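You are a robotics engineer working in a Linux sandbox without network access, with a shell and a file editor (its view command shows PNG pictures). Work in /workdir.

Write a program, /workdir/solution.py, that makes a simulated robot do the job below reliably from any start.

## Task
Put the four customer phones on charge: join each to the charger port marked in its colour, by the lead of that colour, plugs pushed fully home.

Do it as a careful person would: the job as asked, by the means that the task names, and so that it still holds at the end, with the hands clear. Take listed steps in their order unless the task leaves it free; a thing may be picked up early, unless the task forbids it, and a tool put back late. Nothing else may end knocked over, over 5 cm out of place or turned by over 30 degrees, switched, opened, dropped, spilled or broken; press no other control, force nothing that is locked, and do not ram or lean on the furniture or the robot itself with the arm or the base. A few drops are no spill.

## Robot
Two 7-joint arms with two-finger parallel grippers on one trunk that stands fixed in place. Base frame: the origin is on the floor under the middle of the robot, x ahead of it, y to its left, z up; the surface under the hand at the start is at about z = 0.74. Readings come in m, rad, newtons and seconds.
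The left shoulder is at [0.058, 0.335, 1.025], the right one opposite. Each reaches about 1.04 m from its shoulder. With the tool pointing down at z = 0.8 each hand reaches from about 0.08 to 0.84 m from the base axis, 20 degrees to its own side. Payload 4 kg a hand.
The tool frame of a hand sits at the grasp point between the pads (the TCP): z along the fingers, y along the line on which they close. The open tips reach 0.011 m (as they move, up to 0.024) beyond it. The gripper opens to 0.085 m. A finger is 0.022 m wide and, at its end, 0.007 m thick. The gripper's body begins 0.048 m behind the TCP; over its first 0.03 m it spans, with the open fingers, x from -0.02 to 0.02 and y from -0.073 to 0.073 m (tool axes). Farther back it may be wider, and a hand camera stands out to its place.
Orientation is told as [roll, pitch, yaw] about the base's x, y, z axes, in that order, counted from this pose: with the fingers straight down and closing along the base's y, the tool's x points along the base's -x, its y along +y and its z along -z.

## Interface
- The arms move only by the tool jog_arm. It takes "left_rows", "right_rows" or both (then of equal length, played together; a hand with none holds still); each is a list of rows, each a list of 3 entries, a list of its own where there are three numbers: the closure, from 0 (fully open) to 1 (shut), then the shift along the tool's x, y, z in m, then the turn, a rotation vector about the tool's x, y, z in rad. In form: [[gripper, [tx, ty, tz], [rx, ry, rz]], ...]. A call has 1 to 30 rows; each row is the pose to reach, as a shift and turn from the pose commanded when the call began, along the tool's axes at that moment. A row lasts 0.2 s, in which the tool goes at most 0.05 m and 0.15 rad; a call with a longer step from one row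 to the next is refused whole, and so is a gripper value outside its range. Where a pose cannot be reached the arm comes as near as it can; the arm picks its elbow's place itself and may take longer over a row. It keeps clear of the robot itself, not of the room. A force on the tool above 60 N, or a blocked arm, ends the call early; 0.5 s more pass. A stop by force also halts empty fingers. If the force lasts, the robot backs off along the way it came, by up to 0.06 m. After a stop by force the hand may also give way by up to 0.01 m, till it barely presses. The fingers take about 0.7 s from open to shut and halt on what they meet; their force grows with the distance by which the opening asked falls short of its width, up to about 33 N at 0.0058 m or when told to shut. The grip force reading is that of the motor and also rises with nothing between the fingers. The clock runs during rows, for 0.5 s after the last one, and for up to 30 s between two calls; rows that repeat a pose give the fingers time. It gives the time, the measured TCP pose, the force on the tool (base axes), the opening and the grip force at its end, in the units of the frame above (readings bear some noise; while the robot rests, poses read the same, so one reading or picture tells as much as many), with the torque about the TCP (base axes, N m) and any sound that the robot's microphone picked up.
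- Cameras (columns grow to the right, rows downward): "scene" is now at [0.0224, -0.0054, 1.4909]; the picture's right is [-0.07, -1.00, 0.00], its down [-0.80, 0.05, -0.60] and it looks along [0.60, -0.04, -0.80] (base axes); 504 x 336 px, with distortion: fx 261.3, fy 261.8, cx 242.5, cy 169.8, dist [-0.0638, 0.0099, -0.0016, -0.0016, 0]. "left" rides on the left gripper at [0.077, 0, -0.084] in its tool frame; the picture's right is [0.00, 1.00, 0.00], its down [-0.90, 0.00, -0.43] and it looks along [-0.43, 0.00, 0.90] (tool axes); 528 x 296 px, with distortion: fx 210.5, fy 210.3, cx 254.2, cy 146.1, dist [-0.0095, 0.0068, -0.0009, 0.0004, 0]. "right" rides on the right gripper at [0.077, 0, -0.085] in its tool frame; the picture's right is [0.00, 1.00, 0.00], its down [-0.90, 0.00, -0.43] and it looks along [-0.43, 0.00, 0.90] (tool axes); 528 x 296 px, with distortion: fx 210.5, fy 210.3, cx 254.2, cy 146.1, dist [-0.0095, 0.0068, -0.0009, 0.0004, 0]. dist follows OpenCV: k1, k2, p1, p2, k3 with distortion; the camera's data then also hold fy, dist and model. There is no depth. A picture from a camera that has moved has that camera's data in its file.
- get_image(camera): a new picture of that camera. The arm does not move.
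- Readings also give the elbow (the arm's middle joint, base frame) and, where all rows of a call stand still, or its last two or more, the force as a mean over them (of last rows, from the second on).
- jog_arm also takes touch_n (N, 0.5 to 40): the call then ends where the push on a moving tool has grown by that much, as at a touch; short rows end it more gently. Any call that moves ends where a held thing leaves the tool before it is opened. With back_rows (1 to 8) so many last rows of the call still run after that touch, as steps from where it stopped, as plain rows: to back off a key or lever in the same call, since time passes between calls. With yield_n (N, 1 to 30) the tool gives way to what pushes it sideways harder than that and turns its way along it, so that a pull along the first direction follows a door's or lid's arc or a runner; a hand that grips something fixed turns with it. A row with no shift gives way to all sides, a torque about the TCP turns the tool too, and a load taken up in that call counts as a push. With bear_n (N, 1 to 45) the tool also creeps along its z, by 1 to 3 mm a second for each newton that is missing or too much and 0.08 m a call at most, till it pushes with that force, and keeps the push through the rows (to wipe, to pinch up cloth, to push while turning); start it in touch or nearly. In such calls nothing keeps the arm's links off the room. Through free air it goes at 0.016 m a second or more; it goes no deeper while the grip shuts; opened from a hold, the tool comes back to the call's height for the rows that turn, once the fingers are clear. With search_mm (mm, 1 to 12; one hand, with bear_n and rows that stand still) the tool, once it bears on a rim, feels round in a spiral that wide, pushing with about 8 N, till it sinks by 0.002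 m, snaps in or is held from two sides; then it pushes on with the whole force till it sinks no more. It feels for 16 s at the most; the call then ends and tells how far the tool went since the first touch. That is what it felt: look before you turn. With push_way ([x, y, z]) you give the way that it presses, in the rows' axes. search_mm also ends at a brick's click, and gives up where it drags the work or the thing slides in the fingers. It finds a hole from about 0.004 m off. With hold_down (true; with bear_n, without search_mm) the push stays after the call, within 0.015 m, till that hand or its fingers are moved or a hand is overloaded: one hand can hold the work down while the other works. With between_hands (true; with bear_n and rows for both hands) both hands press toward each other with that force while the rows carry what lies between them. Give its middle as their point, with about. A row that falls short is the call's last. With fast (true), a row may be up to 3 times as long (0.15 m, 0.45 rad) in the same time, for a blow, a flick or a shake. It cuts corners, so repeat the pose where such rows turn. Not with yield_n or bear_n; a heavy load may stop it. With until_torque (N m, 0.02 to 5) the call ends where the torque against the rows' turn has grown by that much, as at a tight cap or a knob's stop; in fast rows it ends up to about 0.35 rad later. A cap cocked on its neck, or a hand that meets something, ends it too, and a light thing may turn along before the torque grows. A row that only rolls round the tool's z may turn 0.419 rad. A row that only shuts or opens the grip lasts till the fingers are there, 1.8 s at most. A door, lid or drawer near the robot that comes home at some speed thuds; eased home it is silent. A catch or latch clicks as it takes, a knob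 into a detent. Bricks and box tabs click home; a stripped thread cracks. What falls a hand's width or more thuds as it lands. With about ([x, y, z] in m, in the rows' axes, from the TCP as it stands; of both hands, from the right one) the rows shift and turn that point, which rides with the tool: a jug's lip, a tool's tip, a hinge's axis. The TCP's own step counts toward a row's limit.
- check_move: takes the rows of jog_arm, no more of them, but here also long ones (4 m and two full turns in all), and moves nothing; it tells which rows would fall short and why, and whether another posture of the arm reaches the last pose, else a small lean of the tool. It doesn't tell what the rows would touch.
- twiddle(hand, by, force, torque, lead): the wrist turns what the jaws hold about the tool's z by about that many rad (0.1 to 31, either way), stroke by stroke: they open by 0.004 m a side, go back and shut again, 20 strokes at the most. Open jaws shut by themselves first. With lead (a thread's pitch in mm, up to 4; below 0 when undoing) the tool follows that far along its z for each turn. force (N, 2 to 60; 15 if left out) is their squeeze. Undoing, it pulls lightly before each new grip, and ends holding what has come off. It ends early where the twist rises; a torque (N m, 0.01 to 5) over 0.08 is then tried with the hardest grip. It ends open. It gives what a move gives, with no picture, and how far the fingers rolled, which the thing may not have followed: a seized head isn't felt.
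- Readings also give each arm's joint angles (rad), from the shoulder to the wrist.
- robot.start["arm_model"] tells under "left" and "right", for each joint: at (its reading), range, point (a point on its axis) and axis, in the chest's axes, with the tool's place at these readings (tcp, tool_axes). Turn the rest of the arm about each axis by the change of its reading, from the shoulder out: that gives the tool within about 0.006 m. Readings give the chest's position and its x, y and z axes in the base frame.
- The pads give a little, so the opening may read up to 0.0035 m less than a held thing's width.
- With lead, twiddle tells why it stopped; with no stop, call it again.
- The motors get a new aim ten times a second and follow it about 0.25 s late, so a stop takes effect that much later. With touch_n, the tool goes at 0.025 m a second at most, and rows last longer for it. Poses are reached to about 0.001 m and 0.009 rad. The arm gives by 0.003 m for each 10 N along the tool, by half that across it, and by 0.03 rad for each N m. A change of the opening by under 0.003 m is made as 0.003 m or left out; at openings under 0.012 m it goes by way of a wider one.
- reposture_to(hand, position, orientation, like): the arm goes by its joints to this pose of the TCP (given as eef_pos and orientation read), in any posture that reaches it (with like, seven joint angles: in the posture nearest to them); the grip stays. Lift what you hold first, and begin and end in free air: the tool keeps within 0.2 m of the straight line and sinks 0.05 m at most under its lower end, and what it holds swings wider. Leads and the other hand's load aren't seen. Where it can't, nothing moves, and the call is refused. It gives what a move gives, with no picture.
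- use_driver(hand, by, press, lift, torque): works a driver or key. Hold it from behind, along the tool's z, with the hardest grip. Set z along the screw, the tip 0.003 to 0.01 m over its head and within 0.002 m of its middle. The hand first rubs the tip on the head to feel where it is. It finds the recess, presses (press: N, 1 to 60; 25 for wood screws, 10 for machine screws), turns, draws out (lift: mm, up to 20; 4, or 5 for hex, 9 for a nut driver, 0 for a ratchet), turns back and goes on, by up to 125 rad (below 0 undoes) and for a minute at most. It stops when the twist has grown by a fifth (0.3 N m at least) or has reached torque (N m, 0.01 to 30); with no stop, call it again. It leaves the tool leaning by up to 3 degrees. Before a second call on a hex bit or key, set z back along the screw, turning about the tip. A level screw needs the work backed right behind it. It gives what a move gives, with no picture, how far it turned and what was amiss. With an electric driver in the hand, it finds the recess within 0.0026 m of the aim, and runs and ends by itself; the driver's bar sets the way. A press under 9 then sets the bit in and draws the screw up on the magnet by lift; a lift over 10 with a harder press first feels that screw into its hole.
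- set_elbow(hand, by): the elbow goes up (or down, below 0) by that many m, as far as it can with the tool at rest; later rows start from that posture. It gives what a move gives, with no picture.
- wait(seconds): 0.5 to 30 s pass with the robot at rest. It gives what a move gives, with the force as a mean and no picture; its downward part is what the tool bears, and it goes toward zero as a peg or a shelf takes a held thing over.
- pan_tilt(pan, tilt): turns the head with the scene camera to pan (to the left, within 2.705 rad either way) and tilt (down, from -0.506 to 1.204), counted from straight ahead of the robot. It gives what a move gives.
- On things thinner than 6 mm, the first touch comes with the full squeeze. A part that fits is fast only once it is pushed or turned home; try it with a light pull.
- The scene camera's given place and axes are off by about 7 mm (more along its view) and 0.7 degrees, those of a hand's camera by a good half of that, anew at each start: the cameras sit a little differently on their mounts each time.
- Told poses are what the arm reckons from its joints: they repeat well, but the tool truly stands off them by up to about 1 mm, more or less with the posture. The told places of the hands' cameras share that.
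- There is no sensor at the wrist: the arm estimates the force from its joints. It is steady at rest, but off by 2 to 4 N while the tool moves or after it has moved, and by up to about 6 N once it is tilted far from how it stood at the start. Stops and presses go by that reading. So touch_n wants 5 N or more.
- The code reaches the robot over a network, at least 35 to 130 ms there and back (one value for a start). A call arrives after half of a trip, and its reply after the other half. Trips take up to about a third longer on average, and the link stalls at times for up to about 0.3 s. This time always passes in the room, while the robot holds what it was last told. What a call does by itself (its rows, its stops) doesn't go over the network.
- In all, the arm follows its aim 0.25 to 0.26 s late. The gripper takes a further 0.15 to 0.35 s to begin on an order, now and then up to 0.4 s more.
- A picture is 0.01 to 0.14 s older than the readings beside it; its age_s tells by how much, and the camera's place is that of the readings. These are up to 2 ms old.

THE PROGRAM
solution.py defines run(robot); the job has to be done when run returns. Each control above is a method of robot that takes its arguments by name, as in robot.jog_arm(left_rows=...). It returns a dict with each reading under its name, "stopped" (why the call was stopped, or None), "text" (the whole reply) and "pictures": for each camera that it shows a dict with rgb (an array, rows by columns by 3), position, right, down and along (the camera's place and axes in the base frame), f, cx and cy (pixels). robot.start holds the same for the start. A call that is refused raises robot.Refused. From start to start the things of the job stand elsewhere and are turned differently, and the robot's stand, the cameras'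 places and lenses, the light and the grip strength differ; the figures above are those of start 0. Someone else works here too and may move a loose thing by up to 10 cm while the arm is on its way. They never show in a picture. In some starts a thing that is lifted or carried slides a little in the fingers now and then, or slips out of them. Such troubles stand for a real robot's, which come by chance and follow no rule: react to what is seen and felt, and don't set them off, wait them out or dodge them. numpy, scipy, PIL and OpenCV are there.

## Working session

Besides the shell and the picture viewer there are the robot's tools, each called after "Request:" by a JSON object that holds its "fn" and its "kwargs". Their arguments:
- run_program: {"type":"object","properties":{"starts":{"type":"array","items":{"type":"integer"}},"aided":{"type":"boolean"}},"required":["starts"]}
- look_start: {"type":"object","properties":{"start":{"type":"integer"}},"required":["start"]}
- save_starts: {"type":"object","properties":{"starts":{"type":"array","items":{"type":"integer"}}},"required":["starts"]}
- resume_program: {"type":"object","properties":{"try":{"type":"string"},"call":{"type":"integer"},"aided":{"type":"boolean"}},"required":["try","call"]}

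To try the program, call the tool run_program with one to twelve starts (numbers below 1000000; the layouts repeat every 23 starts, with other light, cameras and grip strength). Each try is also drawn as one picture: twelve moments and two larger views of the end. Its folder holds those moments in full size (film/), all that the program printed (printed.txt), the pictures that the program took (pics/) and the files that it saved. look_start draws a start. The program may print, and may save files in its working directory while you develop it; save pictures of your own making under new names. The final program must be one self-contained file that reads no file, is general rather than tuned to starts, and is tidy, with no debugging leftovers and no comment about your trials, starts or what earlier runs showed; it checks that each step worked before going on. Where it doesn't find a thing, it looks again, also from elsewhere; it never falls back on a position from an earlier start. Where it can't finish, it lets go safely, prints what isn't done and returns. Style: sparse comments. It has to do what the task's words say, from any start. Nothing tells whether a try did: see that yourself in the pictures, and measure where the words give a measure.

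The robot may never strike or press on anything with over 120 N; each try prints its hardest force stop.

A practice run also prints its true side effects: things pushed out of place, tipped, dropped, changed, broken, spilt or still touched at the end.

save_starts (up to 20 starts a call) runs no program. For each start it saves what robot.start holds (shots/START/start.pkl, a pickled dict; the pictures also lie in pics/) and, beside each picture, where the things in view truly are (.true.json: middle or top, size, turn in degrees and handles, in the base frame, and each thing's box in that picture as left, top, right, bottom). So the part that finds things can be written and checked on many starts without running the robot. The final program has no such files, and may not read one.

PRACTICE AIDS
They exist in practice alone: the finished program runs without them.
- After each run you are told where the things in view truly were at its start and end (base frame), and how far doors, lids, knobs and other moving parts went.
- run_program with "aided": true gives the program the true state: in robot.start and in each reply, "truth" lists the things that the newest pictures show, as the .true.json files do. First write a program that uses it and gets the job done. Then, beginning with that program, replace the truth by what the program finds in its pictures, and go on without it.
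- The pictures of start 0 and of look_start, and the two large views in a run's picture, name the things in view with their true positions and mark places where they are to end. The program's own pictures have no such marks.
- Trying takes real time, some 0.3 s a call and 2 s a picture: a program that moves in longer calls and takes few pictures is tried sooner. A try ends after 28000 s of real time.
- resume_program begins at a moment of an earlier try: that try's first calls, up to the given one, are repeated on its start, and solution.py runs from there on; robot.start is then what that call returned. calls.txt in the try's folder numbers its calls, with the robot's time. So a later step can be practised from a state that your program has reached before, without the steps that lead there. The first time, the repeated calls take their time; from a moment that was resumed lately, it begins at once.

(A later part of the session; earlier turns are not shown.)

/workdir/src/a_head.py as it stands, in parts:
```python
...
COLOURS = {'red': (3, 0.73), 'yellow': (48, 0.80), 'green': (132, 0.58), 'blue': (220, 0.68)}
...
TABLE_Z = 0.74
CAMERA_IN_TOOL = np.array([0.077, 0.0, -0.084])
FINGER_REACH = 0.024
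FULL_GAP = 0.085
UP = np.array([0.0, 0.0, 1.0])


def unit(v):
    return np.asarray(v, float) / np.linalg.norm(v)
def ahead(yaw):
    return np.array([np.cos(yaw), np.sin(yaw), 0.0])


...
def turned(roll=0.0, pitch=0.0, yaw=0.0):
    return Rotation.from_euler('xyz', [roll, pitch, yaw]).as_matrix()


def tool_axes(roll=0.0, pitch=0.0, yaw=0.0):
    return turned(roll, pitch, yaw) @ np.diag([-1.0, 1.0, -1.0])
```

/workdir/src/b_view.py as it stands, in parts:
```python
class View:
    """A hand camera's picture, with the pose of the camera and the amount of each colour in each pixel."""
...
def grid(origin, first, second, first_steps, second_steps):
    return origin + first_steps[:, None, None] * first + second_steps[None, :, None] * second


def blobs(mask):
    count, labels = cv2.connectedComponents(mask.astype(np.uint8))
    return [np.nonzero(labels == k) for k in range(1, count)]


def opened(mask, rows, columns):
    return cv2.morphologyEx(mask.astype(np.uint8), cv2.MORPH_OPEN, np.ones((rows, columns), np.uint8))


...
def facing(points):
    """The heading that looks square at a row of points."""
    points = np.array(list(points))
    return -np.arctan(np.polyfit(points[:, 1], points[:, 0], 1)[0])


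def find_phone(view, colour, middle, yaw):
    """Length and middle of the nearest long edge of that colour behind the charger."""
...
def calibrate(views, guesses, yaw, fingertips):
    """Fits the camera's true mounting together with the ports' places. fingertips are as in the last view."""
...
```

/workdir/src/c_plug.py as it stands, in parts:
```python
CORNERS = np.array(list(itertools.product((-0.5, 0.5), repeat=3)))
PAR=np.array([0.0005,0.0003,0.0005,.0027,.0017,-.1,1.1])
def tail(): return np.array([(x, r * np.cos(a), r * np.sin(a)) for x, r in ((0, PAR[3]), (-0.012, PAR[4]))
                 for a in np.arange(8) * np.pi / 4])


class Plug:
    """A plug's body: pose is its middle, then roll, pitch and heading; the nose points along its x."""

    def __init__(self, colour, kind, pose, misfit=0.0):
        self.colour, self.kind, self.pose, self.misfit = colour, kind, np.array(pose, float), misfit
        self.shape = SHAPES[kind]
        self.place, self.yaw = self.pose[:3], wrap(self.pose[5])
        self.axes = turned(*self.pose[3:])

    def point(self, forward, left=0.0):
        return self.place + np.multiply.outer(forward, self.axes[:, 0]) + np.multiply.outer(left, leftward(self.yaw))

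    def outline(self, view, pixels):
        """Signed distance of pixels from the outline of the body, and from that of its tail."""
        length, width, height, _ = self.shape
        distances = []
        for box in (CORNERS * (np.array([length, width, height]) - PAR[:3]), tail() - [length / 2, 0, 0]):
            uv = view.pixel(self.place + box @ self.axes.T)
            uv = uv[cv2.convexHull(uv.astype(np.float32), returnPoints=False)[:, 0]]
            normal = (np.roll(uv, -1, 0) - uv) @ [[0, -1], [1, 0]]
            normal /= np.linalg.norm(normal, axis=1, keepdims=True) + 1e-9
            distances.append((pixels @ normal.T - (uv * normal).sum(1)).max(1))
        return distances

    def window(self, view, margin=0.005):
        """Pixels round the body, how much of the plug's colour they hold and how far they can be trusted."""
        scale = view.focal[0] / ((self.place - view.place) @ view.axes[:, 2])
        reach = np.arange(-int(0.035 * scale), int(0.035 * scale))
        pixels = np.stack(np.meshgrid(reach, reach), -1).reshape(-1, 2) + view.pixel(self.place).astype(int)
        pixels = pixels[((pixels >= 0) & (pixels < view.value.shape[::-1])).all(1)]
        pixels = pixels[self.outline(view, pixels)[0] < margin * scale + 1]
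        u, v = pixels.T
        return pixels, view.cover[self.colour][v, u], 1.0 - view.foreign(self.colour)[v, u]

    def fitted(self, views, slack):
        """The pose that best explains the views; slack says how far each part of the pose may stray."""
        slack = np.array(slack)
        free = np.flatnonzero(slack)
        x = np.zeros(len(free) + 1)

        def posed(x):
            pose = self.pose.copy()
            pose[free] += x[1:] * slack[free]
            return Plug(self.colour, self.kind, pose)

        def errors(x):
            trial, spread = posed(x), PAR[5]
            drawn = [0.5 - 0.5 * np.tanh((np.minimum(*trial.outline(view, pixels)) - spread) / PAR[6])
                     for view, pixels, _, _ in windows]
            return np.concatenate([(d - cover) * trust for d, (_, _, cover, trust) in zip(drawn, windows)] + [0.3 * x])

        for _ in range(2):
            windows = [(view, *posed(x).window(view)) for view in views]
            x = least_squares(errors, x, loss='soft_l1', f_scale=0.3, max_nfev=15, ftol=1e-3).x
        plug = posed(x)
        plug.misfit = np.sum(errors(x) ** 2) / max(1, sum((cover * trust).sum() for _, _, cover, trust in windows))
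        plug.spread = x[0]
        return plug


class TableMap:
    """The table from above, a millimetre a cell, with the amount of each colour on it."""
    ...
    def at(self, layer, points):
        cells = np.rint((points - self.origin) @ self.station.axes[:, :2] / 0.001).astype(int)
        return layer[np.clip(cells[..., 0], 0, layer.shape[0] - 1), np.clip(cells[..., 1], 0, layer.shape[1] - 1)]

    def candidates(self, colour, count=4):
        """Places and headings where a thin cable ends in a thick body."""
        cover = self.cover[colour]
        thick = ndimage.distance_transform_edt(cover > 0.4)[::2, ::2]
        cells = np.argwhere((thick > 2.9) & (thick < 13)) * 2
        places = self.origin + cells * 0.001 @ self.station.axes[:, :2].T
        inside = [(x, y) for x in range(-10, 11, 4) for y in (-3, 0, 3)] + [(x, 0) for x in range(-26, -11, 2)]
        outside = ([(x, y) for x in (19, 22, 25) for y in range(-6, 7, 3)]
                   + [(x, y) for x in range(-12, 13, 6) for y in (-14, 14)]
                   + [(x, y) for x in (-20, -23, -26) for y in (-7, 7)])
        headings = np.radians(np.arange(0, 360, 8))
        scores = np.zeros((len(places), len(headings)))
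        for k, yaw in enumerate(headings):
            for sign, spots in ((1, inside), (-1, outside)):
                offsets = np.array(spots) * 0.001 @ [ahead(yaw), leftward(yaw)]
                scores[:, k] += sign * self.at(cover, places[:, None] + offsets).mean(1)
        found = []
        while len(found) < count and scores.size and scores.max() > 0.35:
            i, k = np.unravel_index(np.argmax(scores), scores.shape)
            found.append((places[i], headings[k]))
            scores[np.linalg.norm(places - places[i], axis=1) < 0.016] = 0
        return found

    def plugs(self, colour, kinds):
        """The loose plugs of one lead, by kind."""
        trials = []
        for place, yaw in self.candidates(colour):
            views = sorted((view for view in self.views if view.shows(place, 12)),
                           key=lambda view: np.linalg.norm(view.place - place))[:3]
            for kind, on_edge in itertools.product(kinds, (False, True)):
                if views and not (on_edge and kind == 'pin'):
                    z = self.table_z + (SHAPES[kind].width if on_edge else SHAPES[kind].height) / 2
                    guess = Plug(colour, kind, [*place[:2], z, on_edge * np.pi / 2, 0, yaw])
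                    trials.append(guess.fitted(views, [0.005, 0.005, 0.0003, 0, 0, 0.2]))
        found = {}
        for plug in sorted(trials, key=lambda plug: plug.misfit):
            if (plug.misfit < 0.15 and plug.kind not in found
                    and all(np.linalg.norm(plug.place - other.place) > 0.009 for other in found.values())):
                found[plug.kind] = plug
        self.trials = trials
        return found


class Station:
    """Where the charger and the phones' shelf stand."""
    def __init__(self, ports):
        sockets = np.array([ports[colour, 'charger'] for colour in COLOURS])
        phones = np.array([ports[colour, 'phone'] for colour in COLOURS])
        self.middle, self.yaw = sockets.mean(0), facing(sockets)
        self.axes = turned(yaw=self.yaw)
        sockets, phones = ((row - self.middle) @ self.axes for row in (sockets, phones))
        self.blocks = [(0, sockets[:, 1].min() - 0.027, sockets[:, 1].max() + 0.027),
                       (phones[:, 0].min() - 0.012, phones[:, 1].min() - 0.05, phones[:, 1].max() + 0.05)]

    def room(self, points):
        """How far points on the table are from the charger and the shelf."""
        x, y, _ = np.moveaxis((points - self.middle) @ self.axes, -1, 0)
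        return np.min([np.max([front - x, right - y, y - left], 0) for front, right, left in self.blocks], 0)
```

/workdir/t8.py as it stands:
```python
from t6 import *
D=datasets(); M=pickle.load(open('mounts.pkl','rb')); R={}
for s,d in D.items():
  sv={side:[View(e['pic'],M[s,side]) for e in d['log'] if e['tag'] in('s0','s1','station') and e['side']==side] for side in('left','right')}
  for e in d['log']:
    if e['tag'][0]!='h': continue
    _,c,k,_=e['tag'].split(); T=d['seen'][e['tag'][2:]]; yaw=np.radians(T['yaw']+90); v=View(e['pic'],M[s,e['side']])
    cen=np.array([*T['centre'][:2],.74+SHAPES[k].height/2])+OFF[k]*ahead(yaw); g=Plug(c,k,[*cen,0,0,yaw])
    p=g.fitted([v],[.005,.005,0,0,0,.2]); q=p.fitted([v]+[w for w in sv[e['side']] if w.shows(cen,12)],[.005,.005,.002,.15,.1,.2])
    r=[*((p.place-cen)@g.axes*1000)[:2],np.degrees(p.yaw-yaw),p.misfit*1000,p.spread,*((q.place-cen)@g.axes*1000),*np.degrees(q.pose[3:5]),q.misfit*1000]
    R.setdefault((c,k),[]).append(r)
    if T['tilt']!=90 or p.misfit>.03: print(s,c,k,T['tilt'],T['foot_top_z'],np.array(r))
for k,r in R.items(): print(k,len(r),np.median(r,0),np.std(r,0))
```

```bash
cd /workdir; python - <<'EOF'
s=open('src/c_plug.py').read()
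a=s.index("PAR=np"); b=s.index("class Plug:")
s=s[:a]+'''ROUNDING = np.array([0.0004, 0.0005, 0.0012])
TAIL = np.array([(x, radius * np.cos(a), radius * np.sin(a))
                 for x, radius in ((0, 0.0033), (-0.012, 0.0016)) for a in np.arange(8) * np.pi / 4])


'''+s[b:]
s=s.replace('''        length, width, height, _ = self.shape
''','').replace("(CORNERS * (np.array([length, width, height]) - PAR[:3]), tail() - [length / 2, 0, 0])","(CORNERS * (self.shape[:3] - ROUNDING), TAIL - [self.shape.length / 2, 0, 0])")
s=s.replace("np.zeros(len(free) + 1)","np.zeros(len(free))").replace("x[1:] * slack","x * slack").replace("trial, spread = posed(x), PAR[5]","trial = posed(x)")
s=s.replace("np.tanh((np.minimum(*trial.outline(view, pixels)) - spread) / PAR[6])","np.tanh(np.minimum(*trial.outline(view, pixels)) / 1.5)").replace("        plug.spread = x[0]\n","")
s=s.replace("def window(self, view, margin=0.005)","def window(self, view, margin=0.004)")
open('src/c_plug.py','w').write(s)
EOF
sed -i 's/p.spread/0/' t8.py; python t8.py | tail -8; python t6.py
```

```text
('green', 'wide') 10 [ 0.4  0.1  0.1  5.8  0.  -0.1 -0.2  1.  -1.6  1.3 11.2] [0.9 0.7 0.5 3.5 0.  1.1 0.6 0.7 1.8 1.6 4.1]
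('green', 'small') 10 [ 0.1  0.3  0.1  9.3  0.  -0.3  0.2  1.  -1.7  3.1 17.3] [0.5 0.6 0.5 6.1 0.  0.7 0.6 0.5 1.3 1.5 6.3]
('red', 'wide') 10 [ 0.4  0.1 -0.1  6.6  0.  -0.2 -0.   1.  -2.2  0.6 10.6] [0.7 0.6 0.3 1.6 0.  0.6 0.6 0.2 2.3 1.1 2.4]
('red', 'small') 10 [ 0.1 -0.1 -0.1  9.   0.  -0.8 -0.3  1.1  1.4  1.  14.7] [0.5 0.7 0.4 2.  0.  0.6 0.7 0.3 4.  1.5 2.1]
('yellow', 'wide') 10 [ 0.3 -0.4 -0.4  8.5  0.   0.1 -0.3  0.6 -1.7 -0.3 11. ] [0.8 0.4 0.4 2.3 0.  1.1 0.5 0.8 2.5 1.5 3.3]
('yellow', 'pin') 10 [-0.1 -0.3 -0.4  8.3  0.   0.2 -0.3  0.5  4.7  2.  12.7] [0.8 0.5 0.3 1.7 0.  1.1 0.5 0.7 3.6 1.6 7.5]
('blue', 'wide') 10 [ 0.2 -0.1 -0.4  7.1  0.  -0.4 -0.2  1.  -0.8  0.3  9.9] [0.7 0.7 0.2 1.  0.  0.8 0.6 0.6 2.3 0.9 3.5]
('blue', 'pin') 10 [-0.  -0.2 -0.5  9.7  0.  -0.5 -0.3  0.6 -2.2  1.1 12.2] [0.5 0.7 0.3 1.5 0.  0.5 0.7 0.7 2.6 2.  4.7]
 1  0.8 -0.4  0 16 |-0.6 -0.4  0 20 | 0.4 -1.0 -1 11 | 0.2 -0.8 -1 17 | 0.3 -0.6  0 15 |-0.4 -0.8 -0 22 | 0.1 -0.5 -0 12 | 0.2 -0.4 -0 12  [88 97 77 80] 5.4
 4 -0.8 -0.1  0 13 |-1.3 -0.5 -1 19 |-0.8 -0.5 -1 27 |-0.1 -0.6  0 27 |-1.1 -1.4 -0 24 |-1.1 -0.6 -0 43 |-0.8  0.4 -1 15 |-0.5 -0.1 -1 13  [ 73 102  54  71] 5.0
10 -0.5 -0.8 -0 13 |-0.8 -0.7 -0 24 |-0.0 -0.5  1 13 | 0.3 -0.7  1 15 |-0.6 -0.2  1 35 |-1.2 -0.1  0 37 | 0.0 -1.0 -0 12 |-0.6 -0.9 -1 15  [72 59 69 89] 4.3
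14 -0.3  0.9  0 11 | 0.2  1.1  0 23 |-0.1  1.0 -1  9 |-0.5  1.2 -0 13 |-0.6  1.2  1 25 |-0.4  1.4  1 19 |-0.5  0.7  0 10 |-0.4  1.4 -0 10  [ 74 100  92  77] 4.3
15 -0.2  0.1 -1 13 |-1.5  0.2 -0 32 |-1.1  0.7 -0 19 |-2.0  1.4  0 22 |-0.6 -0.1 -0 24 |-1.7  0.3 -1 51 |-2.1  0.3 -1 15 |-1.0  0.4 -1 17  [55 70 65 67] 4.3
16 -0.2 -0.7  0 14 |-1.0 -0.8 -0 16 |-0.7 -1.0 -0 12 |-1.5 -0.9 -0 21 |-0.3 -0.2  1 11 |-0.8  0.0  0 18 |-1.3 -1.5 -0 17 |-1.7 -1.0 -0 21  [99 53 73 53] 4.0
19 -1.6 -0.2 -0 19 |-1.9  0.1  1 32 |-1.6 -0.5 -1 15 |-1.6 -0.3 -0 18 | 0.8 -0.4 -0 12 |-0.2 -0.7 -0 16 |-1.6  0.3 -0 12 |-0.6 -0.3 -1 15  [85 66 98 69] 3.0
21  0.4 -0.2 -0 10 | 0.0 -0.5 -0 18 | 0.4 -0.5  0 12 | 0.6 -0.4 -1 26 | 0.3 -0.3  1 10 |-0.1  0.0  0 18 | 0.2 -0.3 -0 11 | 0.0 -0.1 -1 15  [90 67 93 56] 4.3
 7 -0.2  0.1  0 14 |-0.1  0.6 -0 20 | 1.1 -0.4 -1 11 | 0.9 -0.4 -1 17 |-0.5 -0.3  1 19 |-0.2  0.2  0 22 | 1.2 -0.4 -0 10 | 0.1 -0.8 -1 17  [85 64 90 70] 4.1
 8  0.6 -0.2 -1 13 | 0.9 -0.4 -0 21 | 1.1 -0.9 -0  8 | 0.2 -0.7 -0 11 | 1.1  0.0 -1 14 | 0.3 -0.8  0 17 | 0.4 -0.5 -1  8 |-0.7 -0.9 -1 12  [ 72  73 104  98] 4.5
```

```bash
cd /workdir; cat > src/d_hand.py <<'EOF'
class Trouble(Exception):
    """A step did not go as planned."""


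class Rig:
    """The robot, its newest readings and its two hands."""

    def __init__(self, robot):
        self.robot, self.reading = robot, robot.start
        self.sounds = []
        self.hands = [Hand(self, 'left', 1), Hand(self, 'right', -1)]

    def jog(self, rows, **options):
        longest = max(len(own) for own in rows.values())
        rows = {hand.side + '_rows': own + own[-1:] * (longest - len(own)) for hand, own in rows.items()}
        self.reading = self.robot.jog_arm(**rows, **options)
        self.sounds += [line for line in self.reading['text'].splitlines() if line.startswith('heard')]
        return self.reading['stopped']

    def heard(self, sound):
        return sum(line.count(sound) for line in self.sounds)

    def move(self, goals, speed=0.22, **options):
        """Takes hands to their (place, angles) together, easing in and out. Tells why it stopped, if it did."""
        starts = {hand: np.r_[hand.place, hand.angles] for hand in goals}
        ways = {hand: np.r_[goal] - starts[hand] for hand, goal in goals.items()}
        count = int(max(max(np.linalg.norm(way[:3]) / (0.2 * speed), np.abs(way[3:]).sum() / 0.13)
                        for way in ways.values()) * 1.34) + 1
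        pace = np.clip(np.minimum(np.arange(count) + 0.5, count - 0.5 - np.arange(count)) * 4 / count, 0, 1)
        shares = [*np.cumsum(pace) / pace.sum(), 1]
        for first in range(0, len(shares), 26):
            stopped = self.jog({hand: [hand.row(*np.split(starts[hand] + share * way, 2))
                                       for share in shares[first:first + 26]] for hand, way in ways.items()}, **options)
            if stopped:
                return stopped


class Hand:
    def __init__(self, rig, side, sign):
        self.rig, self.side, self.sign = rig, side, sign
        self.opening, self.mount, self.table_z, self.ports = FULL_GAP, np.zeros(6), TABLE_Z, {}

    place = property(lambda self: np.array(self.rig.reading[self.side + '_eef_pos'], float))
    angles = property(lambda self: np.array(self.rig.reading[self.side + '_orientation'], float))
    axes = property(lambda self: tool_axes(*self.angles))
    gap = property(lambda self: self.rig.reading[self.side + '_finger_gap'])

    def row(self, place, angles):
        turn = Rotation.from_matrix(self.axes.T @ tool_axes(*angles)).as_rotvec()
        return [1 - self.opening / FULL_GAP, ((place - self.place) @ self.axes).tolist(), turn.tolist()]

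    def still(self, count=1):
        return [[1 - self.opening / FULL_GAP, [0, 0, 0], [0, 0, 0]]] * count

    def reaches(self, *poses):
        reply = self.rig.robot.check_move(**{self.side + '_rows': [self.row(*pose) for pose in poses]})
        return 'short' not in reply['text']

    def move(self, place, angles=None, speed=0.22, within=None):
        angles = self.angles if angles is None else angles
        for _ in range(3):
            stopped = self.rig.move({self: (place, angles)}, speed)
            if stopped:
                raise Trouble(f'the {self.side} hand was stopped: {stopped}')
            if within is None or np.linalg.norm(self.place - place) < within:
                return

    def feel(self, place, force=8):
        """Goes gently toward a place and tells whether something stopped the hand."""
        return bool(self.rig.move({self: (place, self.angles)}, 0.015, touch_n=force))

    def press(self, way, force, rows=2, **options):
        return self.rig.jog({self: self.still(rows)}, bear_n=force, push_way=(way @ self.axes).tolist(), **options)

    def open(self, gap):
        self.opening = gap
        self.rig.jog({self: self.still()})

    def look(self):
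        return View(self.rig.robot.get_image(camera=self.side)['pictures'][self.side], self.mount)

    def aimed(self, camera, angles):
        """The pose that puts this hand's camera at a place."""
        return camera - tool_axes(*angles) @ CAMERA_IN_TOOL, angles

    def over(self, point, pitch, yaw, clearance=0.0008):
        """The pose with the fingertips just off the table, on both sides of a point."""
        place = point + FINGER_REACH * np.sin(pitch) * ahead(yaw)
        place[2] = self.table_z + clearance + FINGER_REACH * np.cos(pitch) + 0.0123 * abs(np.sin(pitch))
        return place, np.array([0, pitch, yaw])


EOF
cat > src/e_job.py <<'EOF'
class Grasp:
    """How a plug sits in a hand."""

    def __init__(self, plug, place, angles):
        self.plug, self.pitch = plug, plug.pose[4] - angles[1]
        self.offset = (plug.place - place) @ tool_axes(*angles) * [1, 0, 1]

    def plug_at(self, place, angles):
        return Plug(self.plug.colour, self.plug.kind,
                    [*place + tool_axes(*angles) @ self.offset, 0, angles[1] + self.pitch, angles[2]])

    def pose_for(self, nose, yaw):
        """The hand's pose that holds the plug level with the tip of its nose at a place."""
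        angles = np.array([0, -self.pitch, yaw])
        body = nose - (self.plug.shape.length / 2 + self.plug.shape.nose) * ahead(yaw)
        return body - tool_axes(*angles) @ self.offset, angles


class Job:
    def __init__(self, robot):
        self.rig = Rig(robot)
        self.hands = self.rig.hands
        self.todo = {(colour, end) for colour in COLOURS for end in ('charger', 'phone')}
        self.setbacks = dict.fromkeys(self.todo, 0)
        self.station, self.kinds = None, {}

    # ---- finding things

    def park_pose(self, hand):
        return np.array([0.45, 0.37 * hand.sign, 0.97]), np.array([0, LEAN, 0])

    def make_way_for(self, hand):
        other = self.hands[self.hands[0] is hand]
        place, angles = self.park_pose(other)
        if np.linalg.norm(other.place - place) > 0.02:
            other.move(place, angles)

    def find_ports_roughly(self):
        for x, y, z, pitch in ((0.58, 0, 0.94, -0.3), (0.55, 0.1, 0.96, -0.4), (0.55, -0.1, 0.96, -0.4),
                               (0.5, 0, 1.0, -0.2), (0.64, 0, 0.98, -0.5)):
            self.rig.move({hand: ([x, y + 0.14 * hand.sign, z], [0, pitch, 0]) for hand in self.hands})
            views = [hand.look() for hand in self.hands]
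            rows = [marks for marks in map(find_marks, views) if marks]
            if not rows:
                continue
            marks, guesses = rows[0], {}
            middle, yaw = np.mean(list(marks.values()), 0), facing(marks.values())
            for colour in COLOURS:
                guesses[colour, 'charger'] = marks[colour] - 0.012 * ahead(yaw) - 0.011 * UP
                length, edge = max((find_phone(view, colour, middle, yaw) for view in views), key=lambda f: f[0])
                if length:
                    guesses[colour, 'phone'] = edge - 0.006 * ahead(yaw)
            if len(guesses) == 8:
                return guesses
        raise Trouble('the charger and the four phones were not found')

    def measure_ports(self, hand, guesses):
        """Looks at the ports from many sides, which also shows how the hand's camera really sits."""
        self.make_way_for(hand)
        station, views = Station(guesses), []
        for shift in (0, 0.025, -0.025):
            for back, side, height, pitch, yaw in ((0.11, 0.11, 0.105, -0.7, 0), (0.1, 0.1, 0.11, -0.65, -0.5),
                                                   (0.13, 0.03, 0.09, -0.9, 0), (0.11, -0.1, 0.105, -0.7, 0),
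                                                   (0.1, -0.04, 0.11, -0.65, 0.45), (0.11, 0, 0.105, -0.7, 0),
                                                   (0.1, 0.05, 0.135, -0.4, 0)):
                camera = station.middle + station.axes @ [-back, side * hand.sign + shift, height]
                hand.move(*hand.aimed(camera, [0, pitch, station.yaw + yaw * hand.sign]), within=0.002)
                views.append(hand.look())
            tips = [hand.place + hand.axes @ [0.0079, side * hand.gap / 2, 0.0115] for side in (1, -1)]
            result = calibrate(views, guesses, station.yaw, tips)
            if result and len(result[1]) == 8 and result[3] < 1:
                hand.mount, hand.ports, widths, _ = result
                for colour in COLOURS:
                    self.kinds[colour, 'charger'] = 'wide'
                    self.kinds[colour, 'phone'] = 'small' if widths[colour, 'phone'] > 0.008 else 'pin'
                return
        raise Trouble('the ports could not be made out')

    def survey(self, shift=(0, 0, 0)):
        views = []
        for back, side in ((0.105, 0.15), (0.19, 0.135)):
            goals = {hand: hand.aimed(self.station.middle + [-back, side * hand.sign, 0.25] + shift, [0, -0.05, 0])
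                     for hand in self.hands}
            self.rig.move(goals)
            self.rig.move(goals)
            views += [hand.look() for hand in self.hands]
        return TableMap(views, self.station, np.mean([hand.table_z for hand in self.hands]))

    def feel_table(self, hand, table):
        self.make_way_for(hand)
        spots = grid(self.station.middle, self.station.axes[:, 0], self.station.axes[:, 1],
                     np.arange(-0.17, -0.04, 0.01), np.arange(0.0, 0.22, 0.01) * hand.sign).reshape(-1, 3)
        place, angles = hand.over(spots[np.argmax(table.at(table.freedom(), spots))], LEAN, 0, 0)
        hand.opening = 0.02
        hand.move(place + 0.06 * UP, angles)
        hand.move(place + 0.012 * UP, angles, 0.1)
        if not hand.feel(place - 0.012 * UP, 6):
            raise Trouble('the table was not felt')
        hand.table_z += hand.place[2] - place[2]
        self.withdraw(hand)

    # ---- handling plugs

    def key(self, plug):
        return plug.colour, 'charger' if plug.kind == 'wide' else 'phone'

    def grip_pose(self, hand, plug, pitch=LEAN):
        return hand.over(plug.point(plug.shape.length / 2 - GRIP_SETBACK), pitch, plug.yaw)

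    def hand_for(self, plug):
        port = self.hands[0].ports[self.key(plug)]
        for hand in sorted(self.hands, key=lambda hand: -hand.sign * (plug.place[1] + port[1])):
            place, angles = self.grip_pose(hand, plug)
            seated = Grasp(plug, place, angles).pose_for(port + 0.025 * ahead(self.station.yaw), self.station.yaw)
            if hand.reaches((place + HOVER * UP, angles), (place, angles), (seated[0] + 0.02 * UP, seated[1])):
                return hand

    def pick(self, hand, plug):
        self.make_way_for(hand)
        place, angles = self.grip_pose(hand, plug)
        hand.opening = plug.shape.width + 0.008
        hand.move(place + 0.12 * UP, angles)
        views = []
        for height in (HOVER, 0.02):
            hand.move(place + height * UP, angles, 0.12, within=0.002)
            views.append(hand.look())
            level = Plug(plug.colour, plug.kind, [*plug.place[:2], hand.table_z + plug.shape.height / 2, 0, 0, plug.yaw])
            plug = level.fitted(views[-1:], [0.005, 0.005, 0, 0, 0, 0.2])
            if plug.misfit > 0.1:
                raise Trouble(f'the {plug.colour} plug is not where it was')
            place, angles = self.grip_pose(hand, plug)
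        self.dev('hover', hand, plug, views)
        hand.move(place + 0.011 * UP, angles, 0.06, within=0.0008)
        if hand.feel(place) and hand.place[2] > place[2] + 0.001:
            raise Trouble(f'something lies in the way at the {plug.colour} plug')
        hand.open(0)
        if abs(hand.gap - plug.shape.width) > 0.0012:
            raise Trouble(f'the {plug.colour} plug was not gripped cleanly')
        grasp = Grasp(plug, hand.place, hand.angles)
        self.dev('gripped', hand, grasp)
        return grasp

    def holds(self, hand, grasp):
        if hand.gap < grasp.plug.shape.width - 0.004:
            raise Trouble(f'the {grasp.plug.colour} plug slipped out')

    def landing(self, table, key):
        """Where to lower a hanging lead, from its port, so that the free plug comes to lie in the open."""
        port, other = (self.hands[0].ports[key[0], end] for end in sorted(('charger', 'phone'), key=key[1].__ne__))
        freedom = table.freedom(key[0])
        back, side = np.meshgrid(np.arange(0.09, 0.16, 0.005), np.arange(-0.15, 0.151, 0.005), indexing='ij')
        spots = grid(self.station.middle + (port - self.station.middle) @ self.station.axes[:, 1] * self.station.axes[:, 1],
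                     -self.station.axes[:, 0], self.station.axes[:, 1], back[:, 0], side[0])
        worth = (np.minimum(table.at(freedom, spots), 0.035) - 0.3 * np.maximum(0, 0.055 - np.abs(side))
                 - 0.08 * np.linalg.norm(spots - (port + other) / 2, axis=2))
        return spots[np.unravel_index(np.argmax(worth), worth.shape)]

    def lay_out(self, hand, grasp, spot):
        """Lifts the whole lead clear of the others and lowers its free end on to a spot."""
        nose_up = np.array([0, LEAN - 0.7, self.station.yaw])
        top = hand.table_z + 0.375
        hand.move(hand.place + 0.04 * UP, speed=0.1)
        hand.move(np.array([np.clip(hand.place[0], 0.56, 0.62), hand.place[1], top]), nose_up, 0.15)
        self.holds(hand, grasp)
        above = spot + 0.025 * ahead(self.station.yaw)
        hand.move(np.array([*above[:2], top]), nose_up, 0.1)
        self.holds(hand, grasp)
        hand.move(np.array([*above[:2], hand.table_z + 0.19]), nose_up, 0.09)

    def insert(self, hand, grasp):
        key, yaw = self.key(grasp.plug), self.station.yaw
        port = hand.ports[key]
        hand.move(*grasp.pose_for(port - 0.04 * ahead(yaw) + 0.035 * UP, yaw), 0.1)
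        self.holds(hand, grasp)
        hand.move(*grasp.pose_for(port - 0.04 * ahead(yaw), yaw), 0.1)
        self.dev('staged', hand, grasp)
        hand.move(*grasp.pose_for(port - 0.005 * ahead(yaw), yaw), 0.06, within=0.0005)
        self.dev('front', hand, grasp)
        snaps = self.rig.heard('snap')
        hand.press(ahead(yaw), 26, search_mm=3)
        self.dev('pushed', hand, grasp)
        if self.rig.heard('snap') > snaps:
            self.todo.discard(key)
        hand.open(grasp.plug.shape.width + 0.01)
        self.withdraw(hand)

    def withdraw(self, hand):
        hand.move(hand.place - 0.05 * hand.axes[:, 2], speed=0.1)
        hand.opening = FULL_GAP
        hand.move(np.array([*hand.place[:2], hand.table_z + 0.17]))

    def connect(self, hand, plug, table):
        key = self.key(plug)
        first = sum(colour == plug.colour for colour, _ in self.todo) == 2
        grasp = self.pick(hand, plug)
        if first:
            spot = self.landing(table, key)
            self.dev('lay', hand, grasp, spot)
            self.lay_out(hand, grasp, spot)
        else:
            hand.move(hand.place + 0.075 * UP, speed=0.1)
        self.insert(hand, grasp)

    def cost(self, plug, table):
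        loose = [colour for colour in COLOURS if (colour, 'charger') in self.todo and (colour, 'phone') in self.todo]
        return (3 * table.crowding(plug) + 0.5 * sum(table.lies_on(other, plug.colour) for other in loose)
                + (plug.colour in loose) + 2 * abs(plug.place[1] - self.station.middle[1])
                + 0.2 * (plug.kind != 'wide') + 0.3 * self.setbacks[self.key(plug)])

    def step(self, table):
        plugs = [plug for colour in COLOURS for plug in
                 table.plugs(colour, [self.kinds[key] for key in self.todo if key[0] == colour]).values()]
        plug = min(plugs, key=lambda plug: self.cost(plug, table))
        self.dev('choose', plugs, plug, table)
        hand = self.hand_for(plug)
        self.setbacks[self.key(plug)] += 1
        if not hand:
            raise Trouble('no hand')
        try:
            self.connect(hand, plug, table)
        except Trouble as trouble:
            print(trouble)
            hand.open(0.03)
            self.withdraw(hand)

    def work(self):
        guesses = self.find_ports_roughly()
        for hand in self.hands:
            self.measure_ports(hand, guesses)
            guesses = hand.ports
            hand.move(*self.park_pose(hand))
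        self.station = Station(guesses)
        table = self.survey()
        for hand in self.hands:
            self.feel_table(hand, table)
        self.dev('ready')
        for _ in range(11):
            if not self.todo:
                break
            self.step(self.survey())


def run(robot):
    job = Job(robot)
    try:
        job.work()
    except Trouble as trouble:
        print(trouble)
    job.dev('end')
EOF
python - <<'EOF'
s=open('/workdir/src/a_head.py').read()
s=s.replace("FULL_GAP = 0.085\n","FULL_GAP = 0.085\nLEAN = -0.35  # the fingers' forward lean at a plug, which lets each hand reach across\nGRIP_SETBACK = 0.014  # from a plug's shoulder back to the middle of the fingertips\nHOVER = 0.055\n")
open('/workdir/src/a_head.py','w').write(s)
s=open('/workdir/src/c_plug.py').read()
s=s.replace('''    def candidates(''','''    def freedom(self, lifted=None):
        """Distance from each cell to the nearest thing, leaving out a lead that will be lifted."""
        taken = np.any([self.anywhere[colour] for colour in COLOURS if colour != lifted], 0)
        return ndimage.distance_transform_edt(self.seen & ~opened(taken, 2, 2).astype(bool)) * 0.001

    def lies_on(self, upper, lower):
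        """Whether one lead runs unbroken across another."""
        if upper == lower:
            return False
        mine, theirs = ((self.cover[a] > 0.35) & (self.cover[a] > self.cover[b])
                        for a, b in ((upper, lower), (lower, upper)))
        near = [ndimage.distance_transform_edt(~mask) for mask in (mine, theirs)]
        zones, count = ndimage.label(np.maximum(*near) < 9)
        return any(len(blobs(theirs & (zones == k))) > len(blobs(mine & (zones == k))) > 0 for k in range(1, count + 1))

    def crowding(self, plug):
        """The share of the fingers' room at a plug that is taken by other things."""
        half = plug.shape.width / 2
        sides = np.arange(half + 0.001, half + 0.0125, 0.001)
        forward, left = np.meshgrid(np.arange(-0.015, 0.0085, 0.001), np.r_[-sides, -half / 2, 0, half / 2, sides])
        spots = plug.point(forward, left) * [1, 1, 0] + (self.table_z + 0.003) * UP
        taken = np.any([self.at(self.cover[colour], spots) > 0.4 for colour in COLOURS if colour != plug.colour], 0)
        taken |= (self.at(self.cover[plug.colour], spots) > 0.5) & (np.abs(left) > half + 0.004)
        return np.mean(taken | (self.station.room(spots) < 0.004))

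    def candidates(''')
s=s.replace("        self.trials = trials\n","").replace("        for place, yaw in self.candidates(colour):","        for place, yaw in self.candidates(colour) if kinds else ():")
s=s.replace("sockets[:, 1].min() - 0.027, sockets[:, 1].max() + 0.027","sockets[:, 1].min() - 0.044, sockets[:, 1].max() + 0.044")
s=s.replace("plug.misfit < 0.15","plug.misfit < 0.09")
open('/workdir/src/c_plug.py','w').write(s)
EOF
cat > src/z_dev.py <<'EOF'


import pickle as _pk
np.set_printoptions(precision=1, suppress=True, linewidth=200)
_OFF = dict(wide=-.0005, small=.001, pin=-.003); _truth = {}; _log = []
_look = Hand.look
def _look2(self):
    r = self.rig.robot.get_image(camera=self.side)
    for t in r.get('truth') or []: _truth[t['name']] = t
    v = View(r['pictures'][self.side], self.mount); v.pic = r['pictures'][self.side]
    return v
Hand.look = _look2
def _true(c, k):
    t = _truth.get(f'{c} {k} plug')
    if not t: return None
    yaw = np.radians(t['yaw'] + 90); p = Plug(c, k, [*t['centre'], 0, np.radians(90 - t['tilt']), yaw])
    return Plug(c, k, [*p.point(_OFF[k]), *p.pose[3:]])
def _diff(a, b):
    if a is None or b is None: return '-'
    return '%s p%.0f' % ((a.place - b.place) @ turned(yaw=b.yaw) * 1000, np.degrees(a.pose[4] - b.pose[4]))
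def _dev(self, tag, *a):
    t = '%4.0f %s' % (self.rig.reading['time_s'], tag)
    if tag == 'ready': print(t, [(round(h.table_z, 4), h.ports['red', 'charger'] * 1000) for h in self.hands], self.kinds['red', 'phone'])
    if tag == 'choose':
        plugs, plug, table = a
        print(t, plug.colour, plug.kind, plug.place * 1000, 'yaw %.0f' % np.degrees(plug.yaw), 'edge' if plug.pose[3] else '', 'crowd %.2f' % table.crowding(plug), '|',
              ' '.join('%s%s:%.2f' % (p.colour[0], p.kind[0], self.cost(p, table)) for p in plugs))
        im = np.full(table.seen.shape + (3,), 90.) + 60 * table.seen[..., None]
        for c, bgr in dict(red=(0, 0, 255), yellow=(0, 255, 255), green=(0, 200, 0), blue=(255, 60, 0)).items():
            w = table.cover[c][..., None]; im = im * (1 - w) + w * np.array(bgr)
        im = im.astype(np.uint8)
        for p in plugs:
            q = [tuple(((x - table.origin) @ table.station.axes[:, :2] * 1000).astype(int)[::-1].tolist()) for x in (p.place, p.point(.025))]
            cv2.line(im, *q, (255, 0, 255) if p is plug else (0, 0, 0), 1)
        cv2.imwrite('map%04d.png' % self.rig.reading['time_s'], im[::-1, ::-1][:-50, 70:-70])
    if tag == 'lay': print(t, a[2] * 1000)
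    if tag == 'hover':
        hand, plug, views = a; q = plug.fitted(views, [.005, .005, .002, .1, .1, .2])
        print(t, hand.side, 'mis %.3f' % plug.misfit, 'true', _diff(_true(plug.colour, plug.kind), plug), 'free', _diff(q, plug))
    if tag in ('gripped', 'staged', 'front', 'pushed'):
        hand, g = a; _truth.pop(f'{g.plug.colour} {g.plug.kind} plug', None); v = hand.look(); e = g.plug_at(hand.place, hand.angles); tr = _true(e.colour, e.kind)
        f = e.fitted([v], [.002, .001, .002, 0, .1, 0])
        nose = (e.point(e.shape.length / 2 + e.shape.nose) - hand.ports[self.key(e)]) * 1000
        print(t, 'gap %.1f' % (hand.gap * 1000), 'true', _diff(tr, e), 'fit', _diff(f, e), 'mis %.3f' % f.misfit, *(['nose', nose] if tag in ('front', 'pushed') else []), *([self.rig.sounds[-1:], self.rig.reading['stopped']] if tag == 'pushed' else []))
        _log.append(dict(tag=tag, pic=v.pic, mount=hand.mount, e=(e.colour, e.kind, e.pose), tr=tr and tr.pose, port=hand.ports[self.key(e)]))
    if tag == 'end':
        print(t, 'todo', self.todo); _pk.dump(_log, open('log.pkl', 'wb'))
Job.dev = _dev
EOF
cat src/[a-z]_*.py > solution.py; python -c "exec(open('solution.py').read())"
```

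```text
(no output)
```

Request:
{"fn": "run_program", "kwargs": {"starts": [0], "aided": true}}

```text
start 0: the program ran to its end; ended at 237 s after 162 calls; force stops 0; side effects: none; picture: runs/019_start0/film.png
truly, at the start (base frame, m): green charging lead middle [0.564, 0.187, 0.742]; green wide plug middle [0.633, 0.25, 0.744], turned -64.0 degrees; green small plug middle [0.657, 0.203, 0.743], turned -64.0 degrees; red charging lead middle [0.502, 0.071, 0.742]; red wide plug middle [0.594, 0.081, 0.744], turned -100.0 degrees; red small plug middle [0.586, 0.03, 0.743], turned -100.0 degrees; yellow charging lead middle [0.5, -0.087, 0.742]; yellow wide plug middle [0.563, -0.018, 0.744], turned -59.0 degrees; yellow pin plug middle [0.593, -0.061, 0.744], turned -59.0 degrees; blue charging lead middle [0.494, -0.177, 0.742]; blue wide plug middle [0.588, -0.177, 0.744], turned -106.0 degrees; blue pin plug middle [0.577, -0.228, 0.744], turned -106.0 degrees; inner frame middle [0.485, 0.392, 0.759], turned -90.0 degrees; teal battery middle [0.569, 0.392, 0.758], turned -90.0 degrees; frame rest middle [0.569, 0.392, 0.75], turned -90.0 degrees; rose gold cover middle [0.651, 0.392, 0.759], turned -90.0 degrees
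truly, at the end (base frame, m): green charging lead middle [0.564, 0.187, 0.742]; green wide plug middle [0.633, 0.25, 0.744], turned -64.0 degrees; green small plug middle [0.657, 0.203, 0.743], turned -64.0 degrees; red charging lead middle [0.555, 0.002, 0.743]; red wide plug middle [0.639, 0.029, 0.756], turned -84.0 degrees; red small plug middle [0.586, 0.074, 0.743], turned -7.0 degrees; yellow charging lead middle [0.598, -0.105, 0.768]; yellow wide plug middle [0.646, -0.031, 0.76], turned -89.0 degrees; yellow pin plug middle [0.713, -0.14, 0.798], turned -90.0 degrees; blue charging lead middle [0.494, -0.177, 0.742]; blue wide plug middle [0.588, -0.177, 0.744], turned -106.0 degrees; blue pin plug middle [0.577, -0.228, 0.744], turned -106.0 degrees; yellow customer phone middle [0.784, -0.14, 0.798], turned -90.0 degrees; blue customer phone middle [0.781, 0.047, 0.797], turned -90.0 degrees; red customer phone middle [0.796, 0.141, 0.795], turned -90.0 degrees; green customer phone middle [0.799, -0.047, 0.795], turned -90.0 degrees
truly, parts that move: brown return box left side turns from 90 (shut) to 0 (open) degrees: 0 at the start, 0 to 0 on the way, 0 at the end
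  79 ready [(np.float64(0.7394), array([658.1,  30.1, 758.5])), (np.float64(0.7397), array([659.9,  30.8, 759.6]))] small
  85 choose yellow wide [562.8 -19.1 746.9] yaw 32  crowd 0.00 | rw:1.16 rs:1.26 yp:1.33 yw:1.04 gw:1.99 bp:1.65 bw:1.35
  97 hover right mis 0.011 true [-1.   1.2  0.3] p0 free [-0.4  0.1  0.5] p-2
 101 gripped gap 16.0 true [-1.   1.6  0.3] p0 fit [-1.7  0.1  1.5] p-2 mis 0.022
 101 lay [570.1 -87.1 759.6]
 115 staged gap 16.0 true [-1.7  0.6  0.2] p0 fit [-1.7  0.2  1.8] p-1 mis 0.011
 119 front gap 16.0 true [-1.   0.5  0.4] p0 fit [-1.9  0.1  2.7] p-5 mis 0.055 nose [-4.6 -0.   0.1]
 125 pushed gap 16.0 true [-2.9 -0.2  0.7] p-6 fit [-4.4  0.3  7. ] p-32 mis 0.050 nose [10.1  0.6 -3.9] ['heard: snap'] stopped in row 2 (right hand): it sank and bears again, or is held from two sides; the commanded pose is now the measured one
 136 choose yellow pin [ 585.3 -102.8  748.6] yaw -19  crowd 0.00 | rw:1.16 rs:1.26 yp:0.40 gw:1.49 bp:1.65 bw:1.35
 147 hover right mis 0.007 true [-2.6 -0.1 -0.2] p0 free [-2.1  0.2  1.7] p1
 152 gripped gap 9.2 true [-2.6  0.1  0.8] p0 fit [ 0.2  0.  -0. ] p-3 mis 0.013
 157 staged gap 8.8 true [-2.2  1.   1.2] p0 fit [ 4.  -0.  -0.9] p-6 mis 0.032
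 159 front gap 8.8 true [-2.1  0.7  1.3] p0 fit [ 2.5 -0.1  2.3] p-35 mis 0.070 nose [-4.6 -0.1 -0.2]
 164 pushed gap 8.8 true [-2.6  0.8  2.1] p-5 fit [-0.7  0.3  7. ] p-39 mis 0.040 nose [14.7  0.7 -5.1] ['heard: snap'] stopped in row 2 (right hand): it sank and bears again, or is held from two sides; the commanded pose is now the measured one
 174 choose red wide [593.5  79.6 748.4] yaw -10  crowd 0.00 | rw:1.16 rs:1.26 gw:1.49 bp:1.65 bw:1.35
 185 hover left mis 0.005 true [-0.8  0.8  0.6] p0 free [-1.3 -0.2  1.1] p0
 189 gripped gap 16.0 true [-0.8  0.8  0.6] p0 fit [-0.1 -0.2  0.4] p-2 mis 0.008
 189 lay [569.6  84.9 759.6]
 202 staged gap 16.0 true [-0.6  1.1  1.4] p-0 fit [-0.  -0.2  0.5] p-2 mis 0.009
 204 front gap 16.0 true [-0.4  0.8  1.3] p-0 fit [-0.3 -0.3  0.7] p-5 mis 0.035 nose [-5.2  0.2  0.2]
 222 pushed gap 16.0 true [-2.1  1.1  0.3] p11 fit [-2.3 -0.4  3.6] p-15 mis 0.145 nose [5.5 0.  4.6] ['heard: snap'] None
 233 choose red small [585.9  72.9 745.1] yaw 82  crowd 0.00 | rs:1.35 gw:1.49 bp:1.65 bw:1.35
no hand
 233 end todo {('green', 'charger'), ('blue', 'charger'), ('green', 'phone'), ('red', 'phone'), ('blue', 'phone'), ('red', 'charger')}
```

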